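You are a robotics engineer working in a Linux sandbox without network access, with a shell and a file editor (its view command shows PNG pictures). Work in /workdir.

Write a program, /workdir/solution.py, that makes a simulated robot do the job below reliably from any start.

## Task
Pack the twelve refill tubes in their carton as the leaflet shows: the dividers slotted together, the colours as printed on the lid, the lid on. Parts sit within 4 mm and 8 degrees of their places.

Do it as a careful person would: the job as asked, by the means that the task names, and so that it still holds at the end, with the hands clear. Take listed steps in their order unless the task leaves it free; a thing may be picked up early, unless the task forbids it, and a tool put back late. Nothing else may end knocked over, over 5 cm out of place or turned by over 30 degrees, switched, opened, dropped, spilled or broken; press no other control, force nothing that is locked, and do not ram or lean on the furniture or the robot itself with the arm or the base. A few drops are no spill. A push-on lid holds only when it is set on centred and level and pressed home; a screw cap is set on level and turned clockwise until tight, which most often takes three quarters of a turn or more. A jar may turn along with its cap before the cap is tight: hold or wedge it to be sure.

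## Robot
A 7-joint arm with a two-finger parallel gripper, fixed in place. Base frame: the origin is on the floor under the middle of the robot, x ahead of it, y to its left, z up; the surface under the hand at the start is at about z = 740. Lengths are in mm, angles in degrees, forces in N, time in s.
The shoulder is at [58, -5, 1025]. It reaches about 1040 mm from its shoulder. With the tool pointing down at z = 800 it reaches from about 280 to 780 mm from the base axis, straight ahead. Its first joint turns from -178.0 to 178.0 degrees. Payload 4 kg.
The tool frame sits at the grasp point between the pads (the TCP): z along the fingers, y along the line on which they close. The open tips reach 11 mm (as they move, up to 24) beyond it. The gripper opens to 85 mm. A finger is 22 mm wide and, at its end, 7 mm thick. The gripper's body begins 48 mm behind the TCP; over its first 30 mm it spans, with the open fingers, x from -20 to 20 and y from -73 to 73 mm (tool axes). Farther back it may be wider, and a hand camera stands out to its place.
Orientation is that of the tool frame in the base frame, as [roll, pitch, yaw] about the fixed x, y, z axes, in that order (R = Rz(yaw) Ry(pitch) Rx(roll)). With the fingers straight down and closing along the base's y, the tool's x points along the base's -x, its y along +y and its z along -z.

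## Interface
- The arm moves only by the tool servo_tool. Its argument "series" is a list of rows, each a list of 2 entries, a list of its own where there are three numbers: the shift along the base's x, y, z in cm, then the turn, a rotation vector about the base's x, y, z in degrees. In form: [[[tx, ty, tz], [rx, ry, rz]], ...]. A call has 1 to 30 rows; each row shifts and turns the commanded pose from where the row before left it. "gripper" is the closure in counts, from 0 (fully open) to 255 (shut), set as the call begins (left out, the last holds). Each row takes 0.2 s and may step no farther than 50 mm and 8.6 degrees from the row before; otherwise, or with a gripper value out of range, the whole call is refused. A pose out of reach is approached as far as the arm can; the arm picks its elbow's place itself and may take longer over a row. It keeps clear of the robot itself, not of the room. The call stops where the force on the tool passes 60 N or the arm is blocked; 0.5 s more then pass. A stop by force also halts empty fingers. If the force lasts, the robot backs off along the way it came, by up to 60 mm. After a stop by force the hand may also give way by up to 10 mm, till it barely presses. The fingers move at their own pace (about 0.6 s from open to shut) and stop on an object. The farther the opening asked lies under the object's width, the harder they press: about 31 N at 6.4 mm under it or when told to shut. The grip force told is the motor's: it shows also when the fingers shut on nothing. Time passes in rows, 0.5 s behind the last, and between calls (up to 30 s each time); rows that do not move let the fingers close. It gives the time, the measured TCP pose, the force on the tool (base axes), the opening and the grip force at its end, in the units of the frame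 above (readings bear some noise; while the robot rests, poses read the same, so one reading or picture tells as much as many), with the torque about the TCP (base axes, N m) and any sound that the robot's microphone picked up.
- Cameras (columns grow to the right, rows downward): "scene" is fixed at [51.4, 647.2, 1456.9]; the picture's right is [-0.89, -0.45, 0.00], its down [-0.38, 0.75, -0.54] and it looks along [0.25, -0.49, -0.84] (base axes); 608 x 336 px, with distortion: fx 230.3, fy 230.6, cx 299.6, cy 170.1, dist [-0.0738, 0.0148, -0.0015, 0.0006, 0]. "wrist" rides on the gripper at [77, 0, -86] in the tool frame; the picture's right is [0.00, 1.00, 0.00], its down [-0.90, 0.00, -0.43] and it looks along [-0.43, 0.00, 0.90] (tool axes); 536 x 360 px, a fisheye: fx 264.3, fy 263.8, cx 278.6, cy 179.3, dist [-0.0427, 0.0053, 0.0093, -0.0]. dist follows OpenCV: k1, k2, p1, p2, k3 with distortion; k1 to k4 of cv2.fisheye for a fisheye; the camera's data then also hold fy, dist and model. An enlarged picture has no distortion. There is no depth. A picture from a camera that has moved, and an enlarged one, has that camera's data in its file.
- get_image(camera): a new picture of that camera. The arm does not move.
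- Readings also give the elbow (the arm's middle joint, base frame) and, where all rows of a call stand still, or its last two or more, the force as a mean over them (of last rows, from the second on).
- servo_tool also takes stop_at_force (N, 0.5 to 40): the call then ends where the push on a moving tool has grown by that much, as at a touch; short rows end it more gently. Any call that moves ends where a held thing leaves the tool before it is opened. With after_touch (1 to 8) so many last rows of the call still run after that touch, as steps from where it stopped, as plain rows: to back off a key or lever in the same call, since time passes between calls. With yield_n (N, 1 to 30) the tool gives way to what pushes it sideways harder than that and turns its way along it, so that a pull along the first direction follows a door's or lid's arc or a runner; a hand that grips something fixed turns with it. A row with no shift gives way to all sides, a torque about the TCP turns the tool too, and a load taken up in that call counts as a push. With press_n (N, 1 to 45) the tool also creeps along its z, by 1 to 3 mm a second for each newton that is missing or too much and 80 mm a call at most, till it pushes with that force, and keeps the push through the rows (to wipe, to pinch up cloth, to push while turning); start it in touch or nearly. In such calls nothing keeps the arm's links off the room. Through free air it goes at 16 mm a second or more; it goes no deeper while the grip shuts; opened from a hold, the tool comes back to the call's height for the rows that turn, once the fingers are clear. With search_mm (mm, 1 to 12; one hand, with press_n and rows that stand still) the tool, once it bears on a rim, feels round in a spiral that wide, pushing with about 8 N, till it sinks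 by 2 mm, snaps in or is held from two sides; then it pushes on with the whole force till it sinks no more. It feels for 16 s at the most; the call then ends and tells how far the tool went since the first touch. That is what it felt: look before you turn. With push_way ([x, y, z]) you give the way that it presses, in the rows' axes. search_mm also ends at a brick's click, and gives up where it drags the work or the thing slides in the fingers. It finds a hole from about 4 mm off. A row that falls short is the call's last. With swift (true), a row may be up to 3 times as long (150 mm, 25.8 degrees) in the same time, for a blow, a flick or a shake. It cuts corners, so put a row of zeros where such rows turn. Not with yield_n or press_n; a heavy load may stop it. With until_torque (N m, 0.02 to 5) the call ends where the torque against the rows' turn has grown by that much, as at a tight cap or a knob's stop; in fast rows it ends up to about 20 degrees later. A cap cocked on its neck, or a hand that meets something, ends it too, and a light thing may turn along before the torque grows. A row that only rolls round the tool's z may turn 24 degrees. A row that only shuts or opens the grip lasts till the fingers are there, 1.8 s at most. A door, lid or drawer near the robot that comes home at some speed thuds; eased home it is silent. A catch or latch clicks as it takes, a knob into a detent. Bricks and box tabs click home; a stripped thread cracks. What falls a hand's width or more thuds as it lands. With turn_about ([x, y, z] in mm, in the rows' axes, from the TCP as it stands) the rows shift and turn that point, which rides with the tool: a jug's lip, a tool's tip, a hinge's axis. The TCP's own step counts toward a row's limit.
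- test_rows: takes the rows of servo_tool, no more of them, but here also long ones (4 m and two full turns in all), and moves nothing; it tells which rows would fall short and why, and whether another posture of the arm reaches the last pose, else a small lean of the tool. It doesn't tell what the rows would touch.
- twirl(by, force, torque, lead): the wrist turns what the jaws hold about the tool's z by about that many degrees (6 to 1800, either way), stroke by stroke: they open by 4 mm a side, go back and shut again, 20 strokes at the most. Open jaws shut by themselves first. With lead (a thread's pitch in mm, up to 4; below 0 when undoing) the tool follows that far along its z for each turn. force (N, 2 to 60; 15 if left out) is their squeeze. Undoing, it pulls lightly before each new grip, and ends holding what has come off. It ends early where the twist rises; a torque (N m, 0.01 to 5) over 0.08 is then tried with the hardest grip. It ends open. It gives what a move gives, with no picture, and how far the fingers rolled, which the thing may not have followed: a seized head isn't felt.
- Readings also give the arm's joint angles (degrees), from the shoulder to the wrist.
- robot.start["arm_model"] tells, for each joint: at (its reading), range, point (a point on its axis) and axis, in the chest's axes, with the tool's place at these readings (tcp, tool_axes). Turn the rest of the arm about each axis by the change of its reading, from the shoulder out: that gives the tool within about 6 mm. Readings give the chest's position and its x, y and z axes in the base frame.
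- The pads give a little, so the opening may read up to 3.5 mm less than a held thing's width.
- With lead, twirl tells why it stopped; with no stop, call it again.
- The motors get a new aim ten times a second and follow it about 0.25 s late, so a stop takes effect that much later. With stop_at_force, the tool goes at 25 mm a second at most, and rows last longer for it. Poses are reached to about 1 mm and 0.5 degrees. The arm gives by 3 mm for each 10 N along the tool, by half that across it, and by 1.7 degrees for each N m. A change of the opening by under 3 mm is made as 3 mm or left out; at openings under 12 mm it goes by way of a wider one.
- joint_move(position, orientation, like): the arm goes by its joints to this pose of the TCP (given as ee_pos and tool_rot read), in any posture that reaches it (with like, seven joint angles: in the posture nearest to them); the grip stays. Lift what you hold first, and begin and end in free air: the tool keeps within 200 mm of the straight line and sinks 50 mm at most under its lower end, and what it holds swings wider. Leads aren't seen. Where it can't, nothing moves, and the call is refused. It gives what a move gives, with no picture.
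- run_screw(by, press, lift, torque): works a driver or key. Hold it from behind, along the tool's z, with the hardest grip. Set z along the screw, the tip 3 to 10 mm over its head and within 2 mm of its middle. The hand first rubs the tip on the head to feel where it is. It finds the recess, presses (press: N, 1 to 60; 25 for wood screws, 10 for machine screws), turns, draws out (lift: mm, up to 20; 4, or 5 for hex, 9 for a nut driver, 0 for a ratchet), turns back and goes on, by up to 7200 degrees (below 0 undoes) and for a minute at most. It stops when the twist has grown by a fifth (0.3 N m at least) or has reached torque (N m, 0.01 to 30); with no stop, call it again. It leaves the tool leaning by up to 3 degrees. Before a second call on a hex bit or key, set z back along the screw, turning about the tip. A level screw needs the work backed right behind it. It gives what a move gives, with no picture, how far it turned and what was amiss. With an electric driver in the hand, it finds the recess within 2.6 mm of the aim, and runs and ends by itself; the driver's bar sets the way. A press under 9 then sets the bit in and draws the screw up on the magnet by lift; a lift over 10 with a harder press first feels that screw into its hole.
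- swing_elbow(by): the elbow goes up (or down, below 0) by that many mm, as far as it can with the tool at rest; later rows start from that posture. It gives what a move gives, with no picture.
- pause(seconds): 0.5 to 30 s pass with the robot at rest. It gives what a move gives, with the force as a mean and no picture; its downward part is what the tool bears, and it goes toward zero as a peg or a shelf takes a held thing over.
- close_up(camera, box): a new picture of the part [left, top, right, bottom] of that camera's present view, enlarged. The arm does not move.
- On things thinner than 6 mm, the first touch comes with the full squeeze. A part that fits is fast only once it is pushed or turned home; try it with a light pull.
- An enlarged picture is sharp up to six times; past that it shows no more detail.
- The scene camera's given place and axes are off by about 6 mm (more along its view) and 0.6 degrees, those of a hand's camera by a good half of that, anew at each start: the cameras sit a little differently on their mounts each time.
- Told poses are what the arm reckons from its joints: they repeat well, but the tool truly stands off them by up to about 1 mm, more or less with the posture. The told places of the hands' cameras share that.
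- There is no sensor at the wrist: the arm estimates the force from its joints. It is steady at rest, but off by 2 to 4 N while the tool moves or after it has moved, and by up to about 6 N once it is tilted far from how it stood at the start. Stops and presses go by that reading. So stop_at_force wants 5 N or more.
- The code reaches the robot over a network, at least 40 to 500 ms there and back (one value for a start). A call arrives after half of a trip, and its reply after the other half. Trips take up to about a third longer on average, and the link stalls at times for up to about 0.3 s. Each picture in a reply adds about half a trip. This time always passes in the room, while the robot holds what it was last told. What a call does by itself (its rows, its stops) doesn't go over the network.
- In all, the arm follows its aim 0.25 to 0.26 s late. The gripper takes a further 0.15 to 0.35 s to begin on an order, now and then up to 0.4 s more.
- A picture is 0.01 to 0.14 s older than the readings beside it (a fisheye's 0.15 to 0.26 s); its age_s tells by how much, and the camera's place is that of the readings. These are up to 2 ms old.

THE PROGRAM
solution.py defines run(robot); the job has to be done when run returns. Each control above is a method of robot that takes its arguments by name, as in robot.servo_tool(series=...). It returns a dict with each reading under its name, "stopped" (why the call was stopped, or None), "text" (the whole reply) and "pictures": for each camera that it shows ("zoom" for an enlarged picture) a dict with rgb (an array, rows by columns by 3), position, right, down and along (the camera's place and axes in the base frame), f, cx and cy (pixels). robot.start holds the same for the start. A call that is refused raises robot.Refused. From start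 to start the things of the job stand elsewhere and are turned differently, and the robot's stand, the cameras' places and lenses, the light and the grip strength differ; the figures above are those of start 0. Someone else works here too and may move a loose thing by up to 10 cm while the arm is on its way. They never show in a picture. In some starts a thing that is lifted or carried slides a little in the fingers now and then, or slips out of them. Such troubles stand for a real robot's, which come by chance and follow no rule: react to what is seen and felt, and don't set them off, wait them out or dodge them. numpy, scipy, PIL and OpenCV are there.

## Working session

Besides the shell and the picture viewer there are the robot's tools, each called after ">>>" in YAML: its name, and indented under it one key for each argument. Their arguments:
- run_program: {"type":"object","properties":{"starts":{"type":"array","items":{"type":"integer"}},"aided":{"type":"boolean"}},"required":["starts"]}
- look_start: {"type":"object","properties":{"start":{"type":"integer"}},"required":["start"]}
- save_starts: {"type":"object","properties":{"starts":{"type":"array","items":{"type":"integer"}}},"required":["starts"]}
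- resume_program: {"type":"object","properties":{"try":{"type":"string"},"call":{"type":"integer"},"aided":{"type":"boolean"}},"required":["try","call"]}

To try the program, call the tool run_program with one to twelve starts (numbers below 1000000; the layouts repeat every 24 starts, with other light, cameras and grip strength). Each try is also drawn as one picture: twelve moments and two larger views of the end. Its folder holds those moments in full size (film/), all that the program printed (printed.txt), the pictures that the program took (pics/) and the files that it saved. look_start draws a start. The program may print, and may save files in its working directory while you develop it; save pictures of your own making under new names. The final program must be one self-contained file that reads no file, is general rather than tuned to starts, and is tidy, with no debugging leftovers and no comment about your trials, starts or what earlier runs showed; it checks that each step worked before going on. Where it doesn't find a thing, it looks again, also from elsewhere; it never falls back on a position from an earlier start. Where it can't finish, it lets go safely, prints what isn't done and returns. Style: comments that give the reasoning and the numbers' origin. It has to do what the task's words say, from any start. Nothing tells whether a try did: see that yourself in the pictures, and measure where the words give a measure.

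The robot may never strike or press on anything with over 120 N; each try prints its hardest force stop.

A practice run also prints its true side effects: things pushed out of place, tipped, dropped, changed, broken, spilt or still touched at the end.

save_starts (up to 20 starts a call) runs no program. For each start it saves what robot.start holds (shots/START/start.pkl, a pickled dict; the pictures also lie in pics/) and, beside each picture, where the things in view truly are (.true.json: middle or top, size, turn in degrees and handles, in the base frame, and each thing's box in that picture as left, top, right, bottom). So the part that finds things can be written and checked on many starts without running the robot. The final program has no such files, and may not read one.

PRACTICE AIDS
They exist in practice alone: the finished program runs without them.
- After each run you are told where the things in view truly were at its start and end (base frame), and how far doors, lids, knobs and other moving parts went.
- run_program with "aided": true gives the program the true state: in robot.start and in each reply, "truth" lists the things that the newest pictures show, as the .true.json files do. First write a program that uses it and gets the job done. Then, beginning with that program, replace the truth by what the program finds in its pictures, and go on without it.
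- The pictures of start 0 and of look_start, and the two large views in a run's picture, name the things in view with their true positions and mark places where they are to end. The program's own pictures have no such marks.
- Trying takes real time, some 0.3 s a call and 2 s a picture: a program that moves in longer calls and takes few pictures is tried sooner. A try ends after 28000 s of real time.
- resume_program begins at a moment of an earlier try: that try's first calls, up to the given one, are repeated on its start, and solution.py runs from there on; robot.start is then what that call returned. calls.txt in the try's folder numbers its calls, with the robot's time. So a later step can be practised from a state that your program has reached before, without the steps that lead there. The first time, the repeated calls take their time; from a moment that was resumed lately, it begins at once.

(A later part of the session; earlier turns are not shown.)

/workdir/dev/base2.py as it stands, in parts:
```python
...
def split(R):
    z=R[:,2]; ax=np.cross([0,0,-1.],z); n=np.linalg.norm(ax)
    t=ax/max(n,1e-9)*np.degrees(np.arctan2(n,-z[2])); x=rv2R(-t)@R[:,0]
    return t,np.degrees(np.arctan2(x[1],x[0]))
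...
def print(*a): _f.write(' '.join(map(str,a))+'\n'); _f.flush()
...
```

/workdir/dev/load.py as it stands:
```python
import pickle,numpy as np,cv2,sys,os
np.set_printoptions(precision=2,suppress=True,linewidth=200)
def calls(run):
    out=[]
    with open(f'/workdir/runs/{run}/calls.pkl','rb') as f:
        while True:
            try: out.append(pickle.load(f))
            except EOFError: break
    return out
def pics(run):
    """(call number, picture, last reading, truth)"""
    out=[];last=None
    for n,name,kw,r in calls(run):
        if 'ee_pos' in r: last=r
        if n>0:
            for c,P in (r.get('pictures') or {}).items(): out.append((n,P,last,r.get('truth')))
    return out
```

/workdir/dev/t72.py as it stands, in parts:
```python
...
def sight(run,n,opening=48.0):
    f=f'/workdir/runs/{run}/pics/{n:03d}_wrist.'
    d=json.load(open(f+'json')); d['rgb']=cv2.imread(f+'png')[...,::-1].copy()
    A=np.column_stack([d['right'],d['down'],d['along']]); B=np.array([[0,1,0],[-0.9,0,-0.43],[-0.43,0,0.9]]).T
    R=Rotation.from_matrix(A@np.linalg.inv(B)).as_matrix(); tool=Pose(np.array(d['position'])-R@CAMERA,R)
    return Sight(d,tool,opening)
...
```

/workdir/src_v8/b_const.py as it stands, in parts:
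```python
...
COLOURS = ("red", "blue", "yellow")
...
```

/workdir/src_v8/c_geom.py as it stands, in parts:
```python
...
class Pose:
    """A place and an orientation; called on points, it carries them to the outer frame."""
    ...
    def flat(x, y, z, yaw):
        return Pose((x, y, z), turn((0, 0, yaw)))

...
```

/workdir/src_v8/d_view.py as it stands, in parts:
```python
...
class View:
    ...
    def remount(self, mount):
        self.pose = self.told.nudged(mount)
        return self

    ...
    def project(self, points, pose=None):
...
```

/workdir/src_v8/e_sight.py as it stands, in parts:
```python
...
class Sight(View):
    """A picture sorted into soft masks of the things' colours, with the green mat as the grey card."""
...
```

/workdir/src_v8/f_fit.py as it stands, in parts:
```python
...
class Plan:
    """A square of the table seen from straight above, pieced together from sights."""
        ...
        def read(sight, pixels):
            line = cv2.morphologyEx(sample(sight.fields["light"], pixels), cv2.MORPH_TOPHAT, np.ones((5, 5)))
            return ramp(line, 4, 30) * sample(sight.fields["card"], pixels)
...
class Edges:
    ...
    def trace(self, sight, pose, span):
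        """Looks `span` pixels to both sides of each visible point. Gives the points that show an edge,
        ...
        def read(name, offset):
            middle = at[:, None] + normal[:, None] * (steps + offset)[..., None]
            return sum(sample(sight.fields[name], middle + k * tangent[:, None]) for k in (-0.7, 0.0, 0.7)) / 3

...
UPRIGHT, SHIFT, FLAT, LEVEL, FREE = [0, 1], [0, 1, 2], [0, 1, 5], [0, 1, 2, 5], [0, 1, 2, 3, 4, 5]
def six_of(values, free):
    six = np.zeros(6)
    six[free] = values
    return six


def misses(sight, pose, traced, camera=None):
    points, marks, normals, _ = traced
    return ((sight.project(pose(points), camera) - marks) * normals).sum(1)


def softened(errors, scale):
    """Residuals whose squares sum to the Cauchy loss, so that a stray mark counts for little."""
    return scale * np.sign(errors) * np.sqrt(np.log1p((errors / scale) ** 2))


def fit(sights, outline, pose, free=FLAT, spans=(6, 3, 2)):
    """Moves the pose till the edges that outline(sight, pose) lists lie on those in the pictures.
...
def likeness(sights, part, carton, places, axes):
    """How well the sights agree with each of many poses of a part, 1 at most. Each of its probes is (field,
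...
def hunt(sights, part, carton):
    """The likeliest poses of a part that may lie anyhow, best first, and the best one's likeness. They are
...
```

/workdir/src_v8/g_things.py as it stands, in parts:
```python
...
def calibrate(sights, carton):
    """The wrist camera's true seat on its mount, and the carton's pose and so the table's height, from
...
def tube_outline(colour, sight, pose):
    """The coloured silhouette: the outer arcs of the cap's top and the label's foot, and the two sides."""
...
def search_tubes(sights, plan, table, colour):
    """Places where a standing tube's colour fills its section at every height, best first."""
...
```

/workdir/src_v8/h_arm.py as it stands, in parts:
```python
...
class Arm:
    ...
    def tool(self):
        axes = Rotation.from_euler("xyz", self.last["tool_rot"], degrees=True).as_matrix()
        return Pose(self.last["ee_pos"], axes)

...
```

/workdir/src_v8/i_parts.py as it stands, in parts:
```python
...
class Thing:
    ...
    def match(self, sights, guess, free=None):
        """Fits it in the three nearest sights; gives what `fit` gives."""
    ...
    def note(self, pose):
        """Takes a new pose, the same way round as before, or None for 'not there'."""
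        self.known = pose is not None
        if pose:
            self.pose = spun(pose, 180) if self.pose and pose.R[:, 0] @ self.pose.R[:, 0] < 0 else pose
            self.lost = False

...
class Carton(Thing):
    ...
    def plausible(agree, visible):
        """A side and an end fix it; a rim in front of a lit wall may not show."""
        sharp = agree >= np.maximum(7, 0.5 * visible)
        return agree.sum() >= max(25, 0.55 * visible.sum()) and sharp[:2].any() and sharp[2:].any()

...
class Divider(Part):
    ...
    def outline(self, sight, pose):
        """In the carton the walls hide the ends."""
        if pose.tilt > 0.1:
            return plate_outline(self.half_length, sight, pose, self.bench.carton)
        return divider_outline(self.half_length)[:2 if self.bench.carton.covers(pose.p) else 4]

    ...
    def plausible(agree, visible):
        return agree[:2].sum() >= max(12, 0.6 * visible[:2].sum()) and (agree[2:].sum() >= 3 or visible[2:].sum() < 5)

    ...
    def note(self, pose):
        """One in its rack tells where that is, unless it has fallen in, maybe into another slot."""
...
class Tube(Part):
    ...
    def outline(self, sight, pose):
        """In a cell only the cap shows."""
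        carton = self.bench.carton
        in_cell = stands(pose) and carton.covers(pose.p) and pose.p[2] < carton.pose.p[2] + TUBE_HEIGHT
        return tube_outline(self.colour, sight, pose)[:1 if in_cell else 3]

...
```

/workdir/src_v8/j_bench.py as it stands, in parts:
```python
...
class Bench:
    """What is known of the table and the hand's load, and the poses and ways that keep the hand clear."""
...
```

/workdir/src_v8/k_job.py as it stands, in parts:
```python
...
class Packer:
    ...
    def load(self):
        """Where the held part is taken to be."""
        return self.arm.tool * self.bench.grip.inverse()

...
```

View /workdir/tmp/a.png

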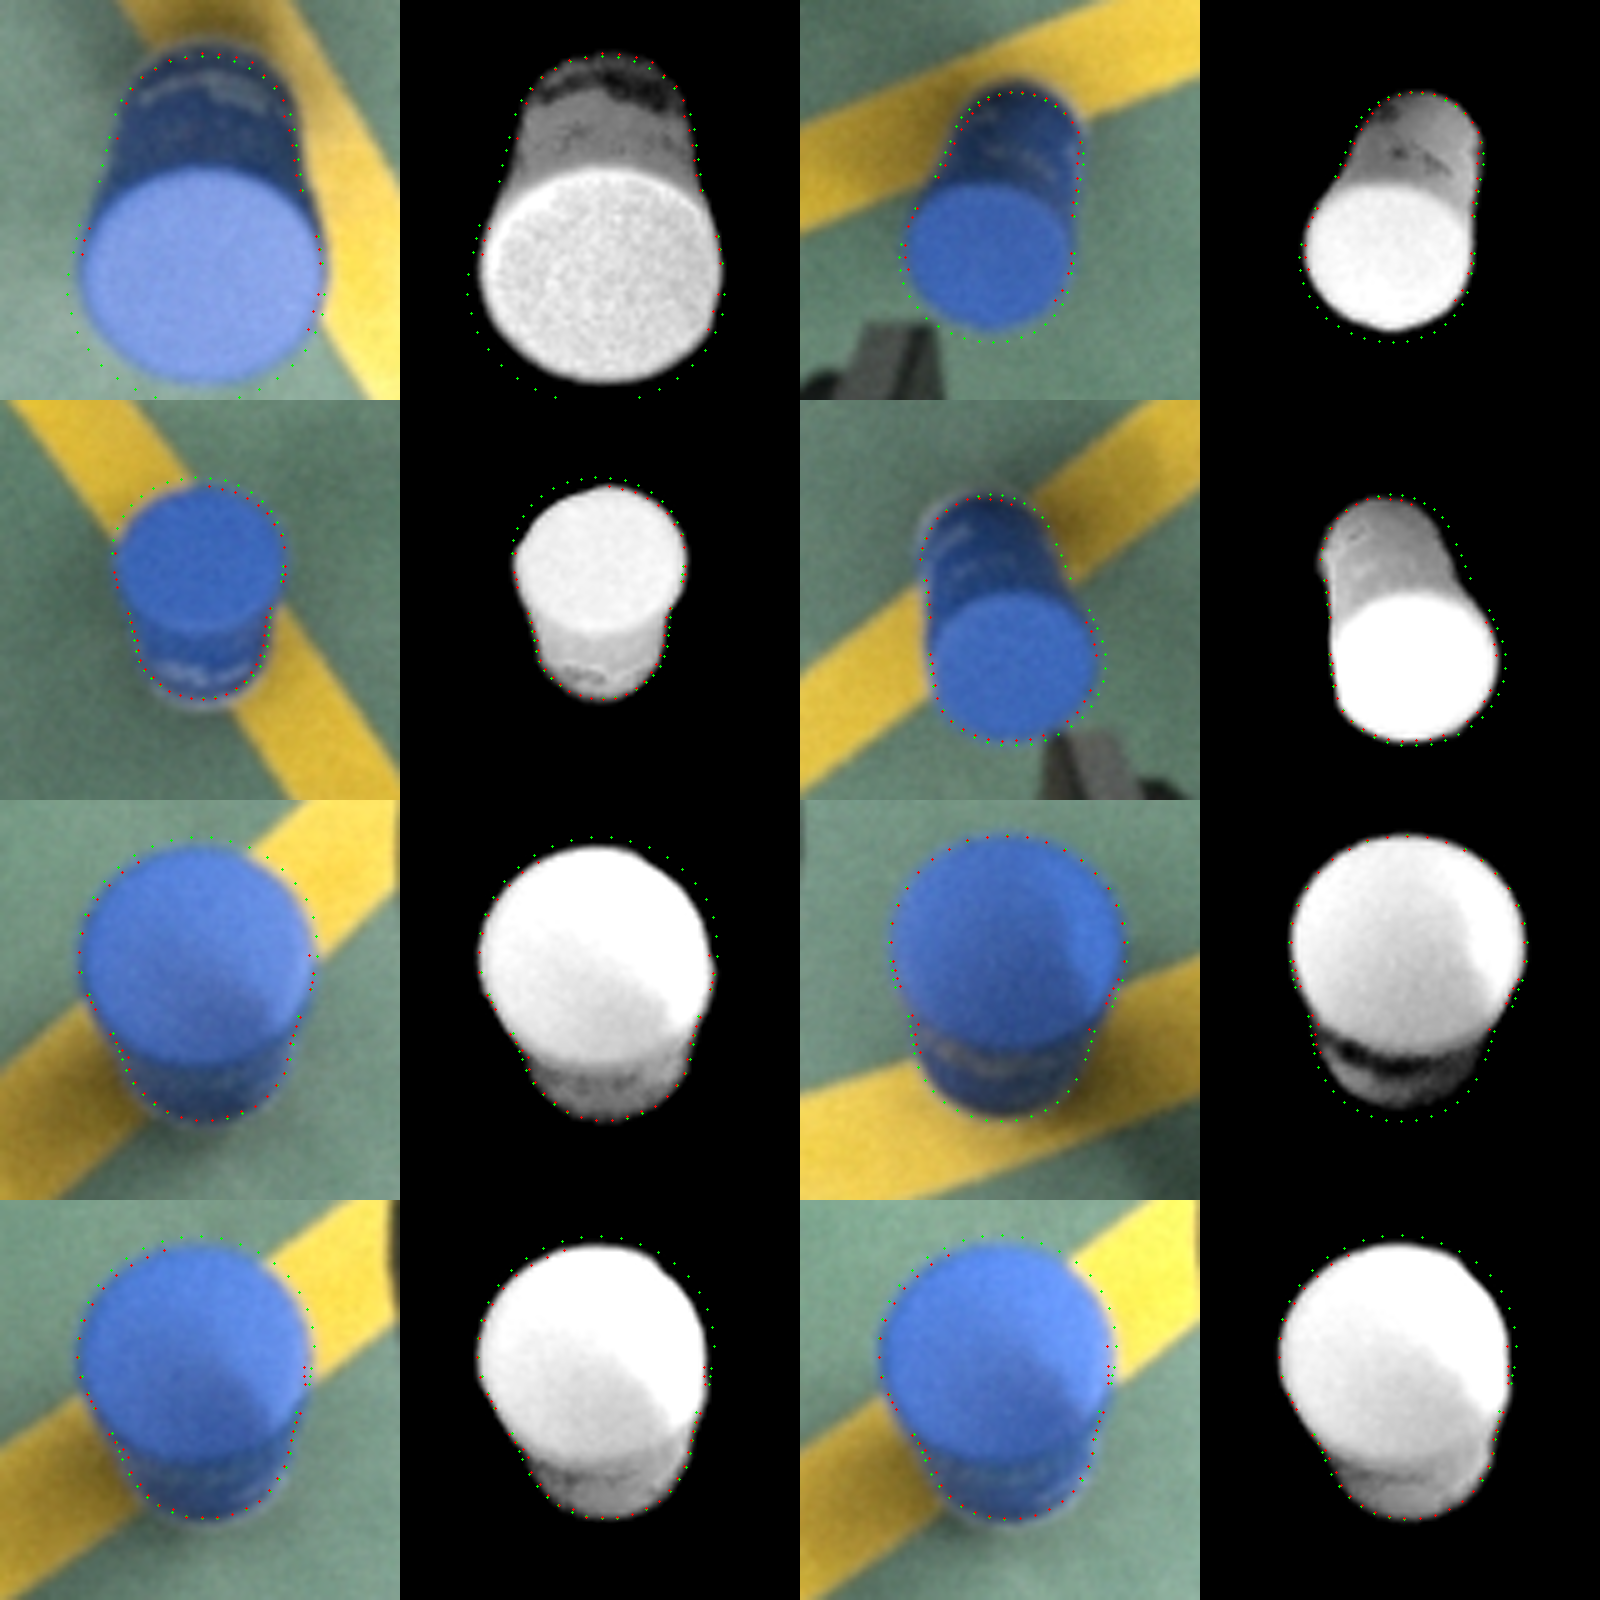

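```bash
cd /workdir/dev; cat > t73.py <<'E'
from t72 import *
import t72
run='071_start1022'
N=sorted(int(f.split('/')[-1].split('_')[0]) for f in glob.glob(f'/workdir/runs/{run}/pics/*_wrist.png'))
print(N[:16])
S=[sight(run,n,85.0) for n in N[:12]]
for n,s in zip(N,S): print(n,s.tool.p)
k=[i for i,s in enumerate(S) if abs(s.tool.p[2]-925)<6][2]
mount,cp=calibrate(S[:k+1],Pose.flat(722,186,740,-91)); print('mount',mount,cp.p)
class B: pass
b=B(); b.carton=Carton(b); b.carton.pose=cp
t=Tube(b,'blue'); g=Pose((570,-315,cp.p[2]+30)); T=[]
for n in (270,275,277,279,290,309,337,341):
    s=sight(run,n).remount(mount); print(n,end=' ')
    pose,a,v=t.match([s],g); t.match([s],g,SHIFT)
    c=s.project(pose.p).round().astype(int); k=5; h=40
    im=cv2.resize(s.rgb[...,::-1][c[1]-h:c[1]+h,c[0]-h:c[0]+h],None,fx=k,fy=k,interpolation=cv2.INTER_CUBIC)
    for e in t.outline(s,pose):
        for p in s.project(pose(e.points)): cv2.circle(im,tuple(((p-c+h+.5)*k-.5).round().astype(int)),1,(0,255,0),-1)
        for p in e.trace(s,pose,2)[1]: cv2.circle(im,tuple(((p-c+h+.5)*k-.5).round().astype(int)),1,(0,0,255),-1)
    T.append(im)
cv2.imwrite('/workdir/tmp/a.png',np.vstack([np.hstack(T[i:i+4]) for i in range(0,len(T),4)]))
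R=[sight(run,n).remount(mount) for n in (275,277,279)]
t.match(R,g); t.match(R,g,FREE)
print([p.p for p in search_tubes(R,Plan(g.p,450,2.5),cp.p[2],'blue')])
E
python3 t73.py
```

```text
[0, 3, 5, 8, 10, 13, 15, 17, 20, 23, 25, 28, 30, 33, 36, 39]
0 [ 381.43  257.3  1017.44]
3 [ 528.84   33.9  1041.58]
5 [ 473.81  117.55 1032.71]
8 [ 302.37  356.6  1032.25]
10 [ 401.57  418.46 1060.86]
13 [ 579.72  148.07 1060.46]
15 [ 569.54 -176.65 1060.12]
17 [ 452.46 -176.14 1032.5 ]
20 [647.79 166.46 924.91]
23 [628.06 160.64 924.95]
25 [646.76 166.26 924.87]
28 [ 527.81  -34.74 1043.01]
mount [ 2.04  2.32 -4.11 -0.45 -0.15  0.2 ] [720.95 186.34 740.02]
270   fit blue tube [-0.2   1.18  0.  ] [0. 0. 0.] [ 3 14  9] [20 16 14] False
  fit blue tube [-1.78  2.4  -5.48] [0. 0. 0.] [20 15 14] [20 16 14] True
275   fit blue tube [0.63 1.75 0.  ] [0. 0. 0.] [ 7 14 14] [17 17 14] True
  fit blue tube [ 2.66  4.35 -7.38] [0. 0. 0.] [18 16 14] [18 17 14] True
277   fit blue tube [1.12 0.38 0.  ] [0. 0. 0.] [12 13 14] [19 17 14] True
  fit blue tube [ 2.91 -0.5  -5.46] [0. 0. 0.] [13 17 14] [19 17 14] True
279   fit blue tube [0.48 0.5  0.  ] [0. 0. 0.] [19 13 10] [19 16 14] True
  fit blue tube [-0.67 -1.83 -4.7 ] [0. 0. 0.] [19 14 11] [19 16 14] True
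290   fit blue tube [-0.72  0.    0.  ] [0. 0. 0.] [13 15 13] [21 15 14] True
  fit blue tube [-1.06 -0.77 -3.64] [0. 0. 0.] [16 15 13] [21 15 14] True
309   fit blue tube [0.77 1.07 0.  ] [0. 0. 0.] [22  0 10] [22 15 14] True
  fit blue tube [ 1.76  3.77 -6.56] [0. 0. 0.] [20 15 12] [21 16 14] True
337   fit blue tube [-0.61 -0.02  0.  ] [0. 0. 0.] [14 15 12] [21 15 14] True
  fit blue tube [-0.96 -1.12 -4.19] [0. 0. 0.] [20 15 12] [21 15 14] True
341   fit blue tube [-0.22 -0.01  0.  ] [0. 0. 0.] [15 15 14] [21 15 14] True
  fit blue tube [-0.56 -1.01 -3.94] [0. 0. 0.] [21 15 13] [21 15 14] True
  fit blue tube [0.34 0.6  0.  ] [0. 0. 0.] [54 32 29] [56 50 42] True
  fit blue tube [ 0.74  0.54 -0.29] [  0.15  -1.4  -30.12] [56 34 31] [57 49 42] True
[array([ 570.  , -315.  ,  770.02])]
```

```bash
cd /workdir/dev; cat > t74.py <<'E'
from t72 import *
run='071_start1022'
N=sorted(int(f.split('/')[-1].split('_')[0]) for f in glob.glob(f'/workdir/runs/{run}/pics/*_wrist.png'))
for n in N:
    if 235<n<400:
        s=sight(run,n); print(n,s.tool.p.round(),s.tool.R[:,2])
E
python3 t74.py; ls /workdir/runs/071_start1022/ ; ls /workdir/runs/071_start1022/pics | wc -l; grep -c get_image /workdir/runs/071_start1022/calls.txt; head -12 /workdir/runs/071_start1022/calls.txt
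```

```text
237 [682. -54. 795.] [ 0.18  0.   -0.98]
241 [743. 253. 897.] [ 0.13 -0.12 -0.98]
244 [743. 253. 809.] [ 0.14 -0.12 -0.98]
248 [743. 253. 852.] [ 0.14 -0.12 -0.98]
251 [ 501. -123.  861.] [ 0.12 -0.32 -0.94]
254 [ 500. -123.  794.] [ 0.11 -0.33 -0.94]
258 [744. 287. 896.] [ 0.13  0.31 -0.94]
261 [713. 198. 937.] [ 0.13  0.31 -0.94]
264 [744. 289. 827.] [ 0.13  0.32 -0.94]
267 [744. 289. 853.] [ 0.13  0.32 -0.94]
270 [ 570. -315.  859.] [ 0.  0. -1.]
272 [ 673.   94. 1060.] [ 0.57  0.08 -0.82]
275 [ 522. -338.  926.] [ 0.  0. -1.]
277 [ 452. -243.  924.] [ 0.29 -0.18 -0.94]
279 [ 569. -261.  924.] [-0.01  0.01 -1.  ]
281 [ 520. -337.  924.] [-0. -0. -1.]
283 [ 451. -241.  925.] [ 0.29 -0.19 -0.94]
285 [ 569. -260.  924.] [-0.    0.01 -1.  ]
290 [ 581. -304.  859.] [-0.57 -0.63 -0.52]
292 [ 673.   95. 1059.] [ 0.57  0.09 -0.82]
294 [ 521. -338.  924.] [ 0. -0. -1.]
296 [ 452. -241.  924.] [ 0.29 -0.18 -0.94]
298 [ 569. -261.  924.] [-0.  0. -1.]
301 [ 520. -337.  924.] [ 0. -0. -1.]
303 [ 451. -242.  925.] [ 0.29 -0.19 -0.94]
305 [ 568. -261.  924.] [-0.  0. -1.]
309 [ 564. -329.  859.] [ 0.33  0.8  -0.49]
312 [ 581. -302.  859.] [-0.56 -0.64 -0.52]
319 [ 673.   94. 1060.] [ 0.57  0.08 -0.82]
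321 [ 522. -337.  926.] [ 0. -0. -1.]
323 [ 452. -240.  924.] [ 0.3  -0.18 -0.94]
326 [ 569. -260.  925.] [-0. -0. -1.]
328 [ 523. -335.  925.] [-0. -0. -1.]
330 [ 451. -241.  924.] [ 0.29 -0.18 -0.94]
332 [ 569. -259.  924.] [-0. -0. -1.]
337 [ 580. -303.  860.] [-0.49 -0.7  -0.51]
339 [ 580. -304.  859.] [-0.56 -0.65 -0.51]
341 [ 579. -303.  860.] [-0.5 -0.7 -0.5]
350 [482.  68. 873.] [-0.3  -0.4  -0.86]
356 [ 672.   94. 1060.] [ 0.57  0.09 -0.82]
359 [455.  14. 924.] [-0.  0. -1.]
361 [426.  55. 925.] [ 0.34  0.05 -0.94]
363 [441. 104. 925.] [-0.01 -0.   -1.  ]
365 [449.   9. 925.] [-0. -0. -1.]
367 [426.  51. 925.] [ 0.34  0.04 -0.94]
369 [437.  98. 924.] [-0.  0. -1.]
372 [479.  67. 861.] [-0.37 -0.55 -0.75]
380 [486. 257. 884.] [-0.59  0.5  -0.64]
385 [486. 256. 851.] [-0.59  0.5  -0.64]
388 [477. 267. 859.] [ 0.  0. -1.]
391 [476. 266. 794.] [-0. -0. -1.]
395 [697.  76. 897.] [ 0. -0. -1.]
399 [698.  75. 829.] [ 0.   -0.01 -1.  ]
calls.txt
film
film.png
pics
printed.txt
solution.py
320
158
1 6.4 s servo_tool
2 6.5 s get_image
3 10.2 s servo_tool
4 10.3 s get_image
5 12.9 s servo_tool
6 13.0 s get_image
7 14.9 s servo_tool
8 15.0 s get_image
9 18.1 s servo_tool
10 18.1 s get_image
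11 21.0 s servo_tool
12 21.1 s get_image
```

```bash
cd /workdir/dev; sed -n '/^def calibrate/,/^def /p' ../src/g_things.py ../src/f_fit.py | head -40; cat ../src/b_const.py; ls ../runs | sed 's/_start.*//' | uniq -c | tr '\n' ' '; ls ../runs/*/calls.pkl | wc -l; nproc; cat rec.py | head -70
```

```text
def calibrate(sights, carton):
    """The wrist camera's true seat on its mount, and the carton's pose and so the table's height, from
    the rim in all sights: views from opposite sides tell a camera's error from the carton's place."""
    mount = np.zeros(6)
    for span in (8, 5, 3, 2):
        traces = [(sight, edges.trace(sight.remount(mount), carton, span))
                  for sight in sights for edges in carton_outline()]

        def residuals(x):
            moved = carton.nudged(six_of(x[6:], LEVEL))
            return np.concatenate([misses(sight, moved, traced, sight.told.nudged(x[:6])) for sight, traced in traces]
                                  + [x[:3] / 20, x[3:6] / 2, x[6:] / 50])
        x = least_squares(residuals, np.append(mount, np.zeros(4)), loss="cauchy", f_scale=span / 5).x
        mount, carton = x[:6], carton.nudged(six_of(x[6:], LEVEL))
    return mount, carton


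def divider_outline(half_length):

# ---------------------------------------------------------------- the parts, measured

TABLE = 740.0                           # as the task gives it; the survey measures it
COLOURS = ("red", "blue", "yellow")
PITCH = 44.0                            # between grooves, between cells, between the lid's dots
CARTON = np.array([133.0, 53.0, 70.0])  # half length, half width, height
RIM = np.array([131.5, 51.5])           # the middle of the wall's cut edge
FLOOR = 3.0                             # the carton's floor over the table
ROW = 22.25                             # a row of cells from the carton's middle
SHORT, LONG = 50.0, 129.5               # half lengths of the dividers
DIVIDER_HEIGHT, DIVIDER_THICKNESS = 40.0, 3.0
NOTCH = 20.0                            # how deep the dividers are slotted
RACK_HEIGHT, RACK_PITCH = 24.0, 32.0    # the dividers' holders, and the spacing of their slots
RACKED = 50.0                           # a racked divider's top over the table
TUBE_RADIUS, TUBE_HEIGHT = 16.0, 60.0   # the cap is the widest part
BODY_RADIUS, LABEL = 14.8, 7.2          # under the cap; the coloured label begins this high
LID = np.array([136.5, 57.0, 27.0])     # half length, half width, height
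DOT_ROW, DOT_RADIUS = 30.8, 13.75       # the printed dots
BAR = np.array([41.0, 9.0, 27.0])       # the handle: half length, half width, top over the lid's
CAMERA = np.array([76.9, 0.0, -86.3])   # the wrist camera's told place in the tool frame
MAT = np.array([95.0, 122.0, 108.0])    # the table's green mat in neutral light
LEAFLET = np.array([210.0, 297.0, 27.0])  # an A3 sheet: half width, slant height, lean back in degrees
      1 002       1 004       1 005       1 006       1 007       1 008       1 009      10 010       2 011       2 012       3 013       6 014       3 015       3 016       6 017       1 018       1 019       1 020       1 021       1 022       4 023       8 024       2 025       1 026       1 027       1 028       8 029       2 030       1 031       1 032       1 033       8 034       1 035       1 036       8 037       6 038       6 039      12 040      12 041       1 042       1 043      12 044      12 045      12 046      12 047      12 048      12 049       1 050       1 051       1 052       1 053       1 054       1 055       1 056       1 057      12 058       1 059       1 060       1 061      12 062       1 063       1 064      12 065      12 066       1 067       1 068       1 069       6 070      12 071 245
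2

# ======== development only
import pickle as _pk, time as _tm
_f = open('log.txt', 'w')
def LOG(*a):
    with np.printoptions(precision=2, suppress=True, linewidth=200):
        _f.write(' '.join(('%.2f' % x if isinstance(x, float) and abs(x) < 1 else '%.1f' % x if isinstance(x, float) else 'P[%s|%s]' % (np.round(x.p, 1), np.round(turn_of(x.R), 1)) if isinstance(x, Pose) else str(x)) for x in a) + '\n'); _f.flush()
_P = []
_init = Packer.__init__
def _new(s, robot): _init(s, robot); _P.append(s)
Packer.__init__ = _new
def _things(b): return b.parts + [b.carton, b.leaflet, *b.racks]
def _pp(p): return p and (p.p.tolist(), p.R.tolist())
def _state():
    if not _P: return None
    k = _P[0]; b = k.bench
    return dict(things=[(_pp(t.pose), bool(t.known), bool(t.packed), bool(t.lost), t.places.index(t.place) if getattr(t, 'place', None) else None) for t in _things(b)],
                colours=b.lid.colours, home=_pp(b.lid.home), table=float(b.table), bare=b.bare is not None and b.bare.tolist(), brink=b.brink is not None and b.brink.tolist(), slots=[d.slot for d in b.dividers], mount=k.mount.tolist(), mat=k.mat is not None and k.mat.tolist(),
                held=b.held and b.parts.index(b.held), grip=b.grip and (_pp(b.grip), b.grip.width, b.grip.spread, b.grip.release))
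def _restore(k, S):
    b = k.bench; P = lambda p: p and Pose(*p)
    for t, (pose, t.known, t.packed, t.lost, place) in zip(_things(b), S['things']):
        t.pose = P(pose)
        if place is not None: t.place = t.places[place]
    b.lid.colours, b.lid.home, b.table, b.bare = S['colours'], P(S['home']), S['table'], np.array(S['bare'])
    b.brink = np.array(S.get('brink') or [[[-2e3,-2e3]],[[2e3,-2e3]],[[2e3,2e3]],[[-2e3,2e3]]], np.float32)
    if b.brink.ndim == 3: b.brink = ConvexHull(b.brink[:, 0]).equations
    for d, slot in zip(b.dividers, S.get('slots', [])): d.slot = slot
    k.mount, k.mat = np.array(S['mount']), np.array(S['mat'])
    if S['held'] is not None: b.held, b.grip = b.parts[S['held']], Grip(P(S['grip'][0]), *S['grip'][1:])
    LOG('mount', k.mount, b.carton.pose)
class Rec:
    def __init__(s, robot):
        s._r = robot; s.start = robot.start; s.Refused = robot.Refused; s.n = 0; s.last = robot.start
        s.f = open('calls.pkl', 'wb'); _pk.dump((0, 'start', {}, dict(robot.start)), s.f); s.f.flush()
    def __getattr__(s, name):
        def call(**kw):
            s.n += 1
            r = getattr(s._r, name)(**kw)
            _pk.dump((s.n, name, kw, dict(r, state=_state())), s.f); s.f.flush()
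            if 'ee_pos' in r:
                extra = [l for l in r['text'].split('\n') if not l.startswith(('time_s', 'ee_pos', 'tool_rot', 'contact_f', 'ft_t', 'gripper_', 'joint', 'elbow', 'chest', 'mean force'))]
                LOG('  #%d' % s.n, name[:5], len(kw.get('series', [])), ' '.join('%s=%s' % (k[:4], v) for k, v in kw.items() if k != 'series'), 't%.0f' % r['time_s'], *r['ee_pos'], '|', *[int(x) for x in r['tool_rot']], 'F', *[int(x) for x in r['contact_force']], 'w', r['gripper_width'], 'g%d' % r['gripper_force'], 'q', *[int(q) for q in r['joint angles']], ' | '.join(e[:110] for e in extra))
            else:
                LOG('  #%d' % s.n, name, kw.get('camera', ''))
            return r
        return call
_run = run
def run(robot):
    import builtins, traceback
    def _p(*a): LOG('PRINT', *a); builtins.print(*a)
    globals()['print'] = _p
    t = _tm.time()
    try: _run(Rec(robot))
    except Exception: LOG(traceback.format_exc()); raise
    finally: LOG('real', _tm.time() - t, 'cpu', _tm.process_time())
```

```bash
cd /workdir/dev; cat > t75.py <<'E'
# dataset: take-looks at standing tubes in dev runs
from load import *
import glob,pickle
src=''.join(open(f).read() for f in sorted(glob.glob('/workdir/src/*.py')))
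def LOG(*a): pass
exec(src)
out=[];seen=set()
for d in sorted(glob.glob('/workdir/runs/0[3-6]*_start*/calls.pkl'),reverse=True):
    run=d.split('/')[-2]; st=run.split('start')[1]
    if st in seen or os.path.getsize(d)<4e7: continue
    seen.add(st); last=None; k=0
    for n,name,kw,r in calls(run):
        if 'ee_pos' in r: last=r
        S=r.get('state')
        if name!='get_image' or not S or S['held'] is not None: continue
        tool=Pose(last['ee_pos'],Rotation.from_euler('xyz',last['tool_rot'],degrees=True).as_matrix())
        if not 40<last['gripper_width']<52 and not 34<last['gripper_width']<40: continue
        for i,(p,known,packed,lost,place) in enumerate(S['things'][6:18]):
            if p and known and not packed and p[1][2][2]>0.99 and abs(p[0][2]-770)<3 and tool.p[2]>835 and np.linalg.norm((tool.p-p[0])[:2])<25:
                P=r['pictures']['wrist']
                out.append(dict(run=run,n=n,pic=P,tool=(tool.p,tool.R),opening=last['gripper_width'],mount=S['mount'],mat=S['mat'],p=p[0],colour=COLOURS[i//4],carton=S['things'][19][0],truth=r.get('truth'))); k+=1
    print(run,k,end='; ',flush=True)
pickle.dump(out,open('/workdir/tmp/takes.pkl','wb')); print(len(out))
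E
timeout 550 python3 t75.py | tail -c 600; df -h /workdir | tail -1
```

```text
46_start62 13; 045_start67 12; 045_start65 12; 045_start64 12; 045_start63 12; 045_start61 13; 045_start60 12; 045_start59 12; 045_start58 12; 045_start57 12; 044_start49 0; 044_start48 0; 041_start23 0; 041_start20 3; 041_start18 2; 041_start15 0; 040_start7 0; 040_start10 0; 039_start6 0; 039_start5 0; 039_start2 0; 039_start0 0; 038_start4 0; 038_start3 0; 038_start1 0; 037_start47 0; 037_start38 14; 037_start34 12; 037_start31 0; 037_start29 13; 037_start26 12; 037_start24 12; 036_start8 8; 034_start9 12; 034_start21 13; 034_start16 13; 034_start13 12; 034_start12 14; 034_start11 12; 1078
/dev/vda        252G   25G   57G  31% /
```

```bash
cd /workdir/dev; cat > t76.py <<'E'
from load import *
import glob,pickle
src=''.join(open(f).read() for f in sorted(glob.glob('/workdir/src/*.py')))
def LOG(*a): pass
exec(src)
def fit2(sights, outline, pose, free=FLAT, spans=(6, 3, 2), w=1.5):
    for span in spans:
        traces = [[(sight, edges.trace(sight, pose, span)) for edges in outline(sight, pose)] for sight in sights]
        def residuals(values):
            moved = pose.moved(six_of(values[1:], free))
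            errors = np.concatenate([misses(sight, moved, traced) for row in traces for sight, traced in row])
            return np.concatenate([softened(errors-values[0], span / 4), values[1:] / 4, [w*values[0]]])
        values = least_squares(residuals, np.zeros(len(free)+1)).x
        pose = pose.moved(six_of(values[1:], free))
    agree = np.array([[(np.abs(misses(sight, pose, traced)-values[0]) < 1).sum() for sight, traced in row] for row in traces])
    visible = np.array([[traced[3] for _, traced in row] for row in traces])
    return pose, agree.sum(0), visible.sum(0), values[0]
if __name__=='__main__':
  D=pickle.load(open('/workdir/tmp/takes.pkl','rb')); R=[]
  for d in D:
    s=Sight(d['pic'],Pose(*d['tool']),d['opening'],np.array(d['mat'])).remount(np.array(d['mount'])); g=Pose(d['p'])
    o=lambda s,p: tube_outline(d['colour'],s,p)
    span=np.clip(5*s.focal[0]/np.linalg.norm(s.pose.p-g.p),4,10)
    p1,a1,v1=fit([s],o,g,UPRIGHT,(span,4,2)); p2,a2,v2,b=fit2([s],o,g,UPRIGHT,(span,4,2))
    R.append(dict(run=d['run'],n=d['n'],c=d['colour'],g=g.p,p1=p1.p,a1=a1,v1=v1,p2=p2.p,a2=a2,v2=v2,b=b,ok1=Tube.plausible(a1,v1),ok2=Tube.plausible(a2,v2),truth=d['truth']))
  pickle.dump(R,open('/workdir/tmp/takes_r.pkl','wb'))
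  for c in COLOURS:
    Q=[r for r in R if r['c']==c]
    q=lambda x:np.percentile(x,[1,5,25,50,75,95,99])
    print(c,len(Q),'ok',sum(r['ok1'] for r in Q),sum(r['ok2'] for r in Q))
    print(' bias',q([r['b'] for r in Q]))
    print(' share1',q([r['a1'].sum()/max(1,r['v1'].sum()) for r in Q])); print(' share2',q([r['a2'].sum()/max(1,r['v2'].sum()) for r in Q]))
    print(' dp',q([np.linalg.norm(r['p1']-r['p2']) for r in Q]))
    print(' |p1-g|',q([np.linalg.norm(r['p1']-r['g']) for r in Q]));print(' |p2-g|',q([np.linalg.norm(r['p2']-r['g']) for r in Q]))
  for r in R:
    if not(r['ok1'] and r['ok2']): print(r['run'],r['n'],r['c'],r['a1'],r['v1'],r['ok1'],r['a2'],r['v2'],r['ok2'],round(r['b'],2),r['p2']-r['g'])
E
timeout 570 python3 t76.py
```

```text
red 364 ok 361 361
 bias [-0.18 -0.04  0.19  0.27  0.34  0.46  0.59]
 share1 [0.73 0.92 0.96 0.98 1.   1.   1.  ]
 share2 [0.94 0.96 0.98 1.   1.   1.   1.  ]
 dp [0.   0.   0.01 0.03 0.04 0.15 0.4 ]
 |p1-g| [0.07 0.15 0.3  0.51 0.75 1.27 1.64]
 |p2-g| [0.06 0.15 0.3  0.5  0.73 1.24 1.64]
blue 352 ok 350 350
 bias [-0.09  0.04  0.28  0.35  0.43  0.55  0.68]
 share1 [0.62 0.74 0.94 0.98 1.   1.   1.  ]
 share2 [0.78 0.89 0.98 1.   1.   1.   1.  ]
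 dp [0.   0.01 0.02 0.06 0.15 0.41 0.65]
 |p1-g| [0.07 0.16 0.32 0.51 0.75 1.4  2.11]
 |p2-g| [0.08 0.15 0.33 0.49 0.74 1.44 2.04]
yellow 362 ok 359 359
 bias [0.01 0.17 0.37 0.46 0.52 0.62 0.7 ]
 share1 [0.62 0.7  0.82 0.94 1.   1.   1.  ]
 share2 [0.69 0.94 1.   1.   1.   1.   1.  ]
 dp [0.01 0.03 0.09 0.2  0.36 0.52 0.66]
 |p1-g| [0.07 0.17 0.41 0.63 0.93 1.66 2.59]
 |p2-g| [0.09 0.16 0.37 0.6  0.89 1.65 2.69]
065_start144 131 red [1 0 0] [20 16 14] False [1 0 0] [20 16 14] False 0.01 [-0.    0.95  0.  ]
065_start144 133 yellow [3 3 0] [21 16 14] False [6 6 0] [21 16 14] False 0.5 [-8.59 -6.13  0.  ]
065_start144 137 red [1 0 0] [20 16 14] False [1 0 0] [20 16 14] False 0.0 [-0.    0.39  0.  ]
062_start126 274 yellow [0 0 0] [21 15 14] False [0 0 0] [21 15 14] False 0.0 [0. 0. 0.]
037_start38 257 red [0 0 0] [21 15 14] False [0 0 0] [21 15 14] False 0.0 [0. 0. 0.]
037_start29 154 yellow [0 0 0] [21 15 14] False [0 0 0] [21 15 14] False 0.0 [0. 0. 0.]
034_start21 140 blue [0 0 0] [24 12  0] False [0 0 0] [24 12  0] False 0.0 [0. 0. 0.]
034_start12 150 blue [0 0 0] [21 15 14] False [0 0 0] [21 15 14] False 0.0 [0. 0. 0.]
```

```bash
cd /workdir/dev; cat > t77.py <<'E'
from t72 import *
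import t72,t76
run='071_start1022'
mount=np.array([2.04,2.32,-4.11,-0.45,-0.15,0.2])
class R: shoulder=np.array([58,-5,1025.])
b=Bench(R()); b.carton.note(Pose.flat(723,185,740,-91))
t=[t for t in b.tubes if t.colour=='blue'][0]; g=Pose((570,-315,770)); t.pose=g; t.lost=True
o=lambda s,p: tube_outline('blue',s,p)
for n in (270,275,277,279,290,309,337,341):
    s=sight(run,n).remount(mount); p,a,v,bb=t76.fit2([s],o,g,UPRIGHT,(8,4,2)); print(n,p.p-g.p,a,v,round(bb,2))
for ns in ((275,277,279),(281,283,285),(301,303,305)):
    S=[sight(run,n).remount(mount) for n in ns]
    t.match(S,g); p,a,v,bb=t76.fit2(S,o,g,UPRIGHT,(6,4,2)); print(ns,p.p-g.p,a,v,round(bb,2))
    G,score=hunt(S,t,b.carton); print('hunt',score,[(p.p.round().tolist(),round(p.tilt)) for p in G],'standing',t.likeness(S,g))
    for p in G[:8]:
        q,a,v=fit(S,o,p,FREE,(6,4,2)); q2,a2,v2,bb=t76.fit2(S,o,p,FREE,(6,4,2)); print('   ',round(q.tilt),a,v,'|',round(q2.tilt),a2,v2,round(bb,2))
E
python3 t77.py
```

```text
270 [0.45 1.02 0.  ] [20 16 14] [20 16 14] 0.84
275 [0.15 1.38 0.  ] [17 17 14] [17 17 14] 0.6
277 [1.16 0.58 0.  ] [12 17 14] [19 17 14] 0.33
279 [0.37 0.41 0.  ] [19 15 12] [19 16 14] 0.4
290 [-0.43  0.1   0.  ] [17 15 14] [22 15 14] 0.42
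309 [0.93 1.68 0.  ] [22 13 13] [22 15 14] 0.69
337 [-0.35  0.    0.  ] [17 15 12] [21 15 14] 0.48
341 [0.02 0.05 0.  ] [19 15 13] [21 15 14] 0.47
  fit blue tube [0.35 0.61 0.  ] [0. 0. 0.] [54 32 29] [56 50 42] True
(275, 277, 279) [0.31 0.81 0.  ] [56 45 42] [56 50 42] 0.49
hunt 0.5033009052276611 [([570.0, -314.0, 784.0], 180), ([570.0, -314.0, 783.0], 176), ([569.0, -315.0, 782.0], 176), ([571.0, -315.0, 780.0], 174), ([571.0, -315.0, 781.0], 175), ([569.0, -314.0, 782.0], 174), ([570.0, -314.0, 776.0], 3), ([570.0, -314.0, 776.0], 2)] standing 0.4666367471218109
    177 [28 53 23] [49 56 42] | 178 [32 47 18] [49 54 42] 0.12
    177 [28 54 23] [48 57 42] | 178 [30 47 18] [49 55 42] 0.1
    177 [28 51 23] [49 55 42] | 178 [31 51 18] [49 56 42] 0.07
    177 [28 51 23] [49 55 42] | 178 [31 48 18] [49 55 42] 0.11
    177 [27 51 23] [49 55 42] | 178 [29 51 18] [49 55 42] 0.11
    177 [28 54 22] [49 57 42] | 178 [29 50 18] [48 54 42] 0.11
    1 [55 35 31] [56 49 42] | 1 [55 49 38] [56 49 42] 0.69
    1 [56 34 31] [57 49 42] | 1 [54 49 39] [56 49 42] 0.69
  fit blue tube [0.56 0.76 0.  ] [0. 0. 0.] [40 36 28] [54 50 42] True
(281, 283, 285) [0.41 0.84 0.  ] [54 46 40] [54 50 42] 0.54
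hunt 0.509911298751831 [([571.0, -315.0, 782.0], 175), ([570.0, -314.0, 784.0], 177), ([570.0, -315.0, 784.0], 177), ([570.0, -314.0, 784.0], 178), ([570.0, -315.0, 785.0], 178), ([570.0, -315.0, 784.0], 178), ([572.0, -314.0, 780.0], 176), ([572.0, -314.0, 780.0], 176)] standing 0.4636668860912323
    178 [26 50 21] [48 56 42] | 178 [28 43 17] [49 53 42] 0.16
    178 [28 50 21] [48 55 42] | 178 [29 42 17] [49 52 42] 0.15
    178 [28 50 22] [48 55 42] | 178 [30 45 17] [49 53 42] 0.18
    178 [28 49 22] [48 54 42] | 178 [30 46 17] [49 54 42] 0.15
    178 [27 50 19] [50 54 42] | 178 [31 46 16] [50 52 42] 0.19
    178 [27 48 19] [50 53 42] | 178 [30 47 16] [49 53 42] 0.14
    177 [28 50 19] [50 54 42] | 178 [30 46 17] [49 54 42] 0.17
    178 [28 48 20] [50 53 42] | 178 [31 47 17] [51 52 42] 0.16
  fit blue tube [0.41 0.45 0.  ] [0. 0. 0.] [55 34 27] [55 50 42] True
(301, 303, 305) [0.4  0.54 0.  ] [55 46 39] [55 50 42] 0.5
hunt 0.5029170513153076 [([572.0, -314.0, 782.0], 175), ([572.0, -314.0, 781.0], 175), ([571.0, -315.0, 782.0], 176), ([572.0, -314.0, 779.0], 173), ([572.0, -315.0, 782.0], 176), ([571.0, -315.0, 782.0], 176), ([571.0, -314.0, 782.0], 175), ([571.0, -314.0, 782.0], 177)] standing 0.47470515966415405
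    178 [28 52 21] [50 55 42] | 178 [30 44 19] [50 52 42] 0.08
    178 [28 52 21] [50 55 42] | 178 [30 45 19] [49 53 42] 0.08
    178 [28 52 21] [47 56 42] | 178 [29 47 18] [49 56 42] 0.05
    178 [29 52 21] [48 57 42] | 178 [31 48 18] [49 56 42] 0.03
    178 [29 51 20] [48 56 42] | 178 [29 47 18] [49 56 42] 0.05
    178 [29 52 21] [48 56 42] | 178 [28 47 18] [49 56 42] 0.05
    178 [28 52 21] [50 55 42] | 178 [30 44 19] [49 53 42] 0.08
    178 [28 52 22] [48 56 42] | 178 [29 46 19] [49 55 42] 0.06
```

```bash
cd /workdir/dev; cat final.py; python3 - <<'E'
import pickle,glob,os
for d in sorted(glob.glob('/workdir/runs/0[3-6]*_start*/calls.pkl')):
    r=pickle.load(open(d,'rb'))[3]
    if r.get('truth') and os.path.getsize(d)>4e7: print(d.split('/')[-2],end=' ')
E
cat h1.sh; ls *.sh; sed -n '/^class Carton/,/^class Leaflet/p' ../src/i_parts.py
```

```text
from env import *
import re
for run in sys.argv[1:]:
    best={}
    C=calls(run); carton=None; T=[]
    for n,_,_,r in C:
        t=r.get('truth') or []
        k=[x for x in t if 'refill tube' in x['name'] and abs(x['centre'][2]-773)<1.5]
        if len(k)>=len(T) and any(x['name']=='tube carton' for x in t): T=k; carton=[x for x in t if x['name']=='tube carton'][0]
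    if not carton: print(run,'no truth'); continue
    P=Pose.flat(*carton['centre'],carton['yaw']); o=[]
    L=np.array([P.local(x['centre'])[:2] for x in T]).reshape(-1,2)
    for x,l in zip(T,L):
        u=(np.round(l[0]/44-.5)+.5)*44; v=np.sign(l[1])*22.25
        o.append((v,u,x['name'][0],*(l-(u,v))))
    o.sort()
    print(run,len(o),' '.join(f"{c}({a:.0f},{b:.0f})" for v,u,c,a,b in o),'max %.1f'%max([np.hypot(a,b) for *_,a,b in o] or [0]))
034_start11 034_start12 034_start13 034_start16 034_start18 034_start21 034_start8 034_start9 035_start8 036_start8 037_start24 037_start26 037_start29 037_start31 037_start34 037_start38 037_start47 038_start1 038_start2 038_start3 038_start4 039_start0 039_start2 039_start5 039_start6 039_start7 040_start10 040_start7 041_start15 041_start18 041_start20 041_start23 044_start48 044_start49 044_start55 045_start57 045_start58 045_start59 045_start60 045_start61 045_start62 045_start63 045_start64 045_start65 045_start67 045_start68 046_start62 046_start66 046_start68 046_start69 046_start70 046_start71 046_start72 046_start73 046_start74 046_start75 046_start76 046_start77 047_start78 047_start79 047_start80 047_start81 047_start82 047_start83 047_start84 047_start85 047_start86 047_start87 047_start88 047_start89 048_start50 048_start55 048_start82 048_start90 048_start91 048_start92 048_start93 048_start94 048_start95 048_start96 048_start97 048_start98 049_start100 049_start101 049_start102 049_start103 049_start104 049_start105 049_start106 049_start107 049_start108 049_start109 049_start110 049_start111 054_start111 058_start112 058_start113 058_start114 058_start115 058_start116 058_start117 058_start118 058_start119 058_start120 058_start121 058_start122 058_start123 062_start124 062_start125 062_start126 062_start127 062_start128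 062_start129 062_start131 062_start132 062_start133 062_start134 062_start135 065_start136 065_start139 065_start140 065_start144 067_start1017 068_start1017 cd /workdir; sh dev/build.sh; sed "s/SEED/${1:-0}/" dev/drop1.py >> solution.py; python3 -c "import ast;ast.parse(open('solution.py').read())"
build.sh
h1.sh
st.sh
story.sh
class Carton(Thing):
    name = "carton"
    outline = staticmethod(carton_outline)
    body = np.array([[CARTON * (-1, -1, 0), CARTON]])
    shape = np.vstack([rectangle(RIM[0] + d, RIM[1] + d, CARTON[2], 3) for d in (-1, 1.5)]
                      + [rectangle(*RIM, z, 6) for z in (58, 45, 30, 15)]
                      + [line((-130, v, FLOOR + DIVIDER_HEIGHT), (130, v, FLOOR + DIVIDER_HEIGHT)) for v in (-43, 43)])

    @staticmethod
    def plausible(agree, visible):
        """A side and an end fix it; a rim in front of a lit wall may not show."""
        sharp = agree >= np.maximum(7, 0.5 * visible)
        return agree.sum() >= max(25, 0.55 * visible.sum()) and sharp[:2].any() and sharp[2:].any()

    def search(self, sights, plan):
        """At first the camera is not calibrated, so each sight is tried alone and at any distance. Later a
        divider can pass for an end, so both ends have to show."""
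        guess, score = search_carton(sights, plan, self.bench.table)
        LOG('search carton', guess, score)
        if self.pose:
            pose, agree, visible = self.best_match(sights, [self.pose, guess])
            self.note(pose if self.plausible(agree, visible) and agree[2:].min() >= 10 else None)
        elif score > 0.15:
            pose = next(filter(None, (self.confirm([sight], guess, LEVEL) for sight in sights[::-1])), None)
            self.note(pose and Pose((*pose.p[:2], guess.p[2]), pose.R))

    def has_left(self, sight):
        """From so near the rim may be too dim to trace, but the mat must not show within it."""
        inside = self.pose(sheet_of(*RIM - 8, CARTON[2]))
        mat = sample(sight.fields["mat"], sight.project(inside))[sight.sees(inside)]
        pose = self.confirm([sight], self.pose)
        LOG('has left', len(mat), mat.sum() / max(len(mat), 1))
        return np.linalg.norm(pose.p - self.pose.p) > 4 if pose else mat.sum() > 0.08 * len(mat)

    def stays(self, sights):
        """Whether the packed tubes' caps bear out its pose. They may stand 2.5 mm off their cells' middles."""
        found = [(tube.confirm(sights, tube.now()), tube.now()) for tube in self.bench.tubes]
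        offsets = [np.linalg.norm(seen.p - due.p) for seen, due in found if seen]
        return len(offsets) >= 5 and np.median(offsets) < 4

    def hides(self, points, eye):
        """Whether the way from each point to the eye passes a wall before it has risen to the rim."""
        points, eye = self.pose.local(points), self.pose.local(eye)
        rise = (eye - points) * np.maximum(CARTON[2] - points[..., 2:], 0) / np.maximum(eye[2] - points[..., 2:], 1)
        foot, middle, top = ((np.abs(points + share * rise)[..., :2] < RIM).all(-1) for share in (0, 0.5, 1))
        return (foot != middle) | (foot != top)

    def fills(self, points):
        """Whether each point is within 3 mm of a wall's face, or in a packed divider."""
        local = self.pose.local(points)
        filled = (np.abs((RIM - np.abs(local[..., :2])).min(-1)) < 4.5) & (local[..., 2] < CARTON[2])
        for divider in self.bench.dividers:
            if divider.packed:
                own = divider.place.local(local)
                filled |= ((divider.body[0, 0] - 2 * ACROSS < own) & (own < divider.body[0, 1] + 2 * ACROSS)).all(-1)
        return filled


class Leaflet(Thing):
```

```bash
cd /workdir/dev; cat > t78.py <<'E'
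# in-cell accuracy against truth: the last bare look_round before the lid, single views and three views
from t76 import *
import time
E1,E2,S1,S2,OK=[],[],[],[],np.zeros(5,int); t0=time.time()
for d in sorted(glob.glob('/workdir/runs/04[6-9]_start*/calls.pkl')+glob.glob('/workdir/runs/058_start*/calls.pkl'),reverse=True):
    if time.time()-t0>500: break
    run=d.split('/')[-2]; last=None; G=[]
    for n,name,kw,r in calls(run):
        if 'ee_pos' in r: last=r
        S=r.get('state')
        if name=='get_image' and S and S['held'] is None and all(t[2] for t in S['things'][6:18]) and abs(last['ee_pos'][2]-925)<5 and r.get('truth'): G.append((r,last))
    if len(G)<3: continue
    G=G[:3]; S=G[0][0]['state']
    sights=[Sight(r['pictures']['wrist'],Pose(l['ee_pos'],Rotation.from_euler('xyz',l['tool_rot'],degrees=True).as_matrix()),l['gripper_width'],np.array(S['mat'])).remount(np.array(S['mount'])) for r,l in G]
    tr=[x for x in G[1][0]['truth'] if 'refill tube' in x['name'] and abs(x['centre'][2]-773)<1.5]
    e1,e2=[],[]
    for x in tr:
        c=x['name'].split()[0]; g=Pose(np.array(x['centre'],float)+(1.5,-1,0)); o=lambda s,p: tube_outline(c,s,p)[:1]
        p1,a1,v1=fit(sights,o,g,UPRIGHT,(7,4,2)); p2,a2,v2,b=fit2(sights,o,g,UPRIGHT,(7,4,2))
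        e1.append((p1.p-x['centre'])[:2]); e2.append((p2.p-x['centre'])[:2])
        q1,c1,w1=fit(sights[1:2],o,g,UPRIGHT,(7,4,2)); q2,c2,w2,b=fit2(sights[1:2],o,g,UPRIGHT,(7,4,2))
        OK+=[1,Tube.plausible(a1,v1),Tube.plausible(a2,v2),Tube.plausible(c1,w1),Tube.plausible(c2,w2)]
        if Tube.plausible(c1,w1): S1.append(np.linalg.norm(q1.p-p1.p))
        if Tube.plausible(c2,w2): S2.append(np.linalg.norm(q2.p-p2.p))
    if e1: E1+=list(np.linalg.norm(e1-np.median(e1,0),axis=1)); E2+=list(np.linalg.norm(e2-np.median(e2,0),axis=1))
q=lambda x:np.percentile(x,[50,75,95,99,100])
print(OK); print('3 views',q(E1),q(E2)); print('1 view vs 3',q(S1),q(S2))
E
timeout 575 python3 t78.py
```

```text
[540 540 540 512 512]
3 views [0.52 0.79 1.35 1.96 2.74] [0.43 0.61 0.97 1.4  1.66]
1 view vs 3 [0.3  0.46 0.94 1.81 1.99] [0.33 0.53 1.18 1.74 2.13]
```

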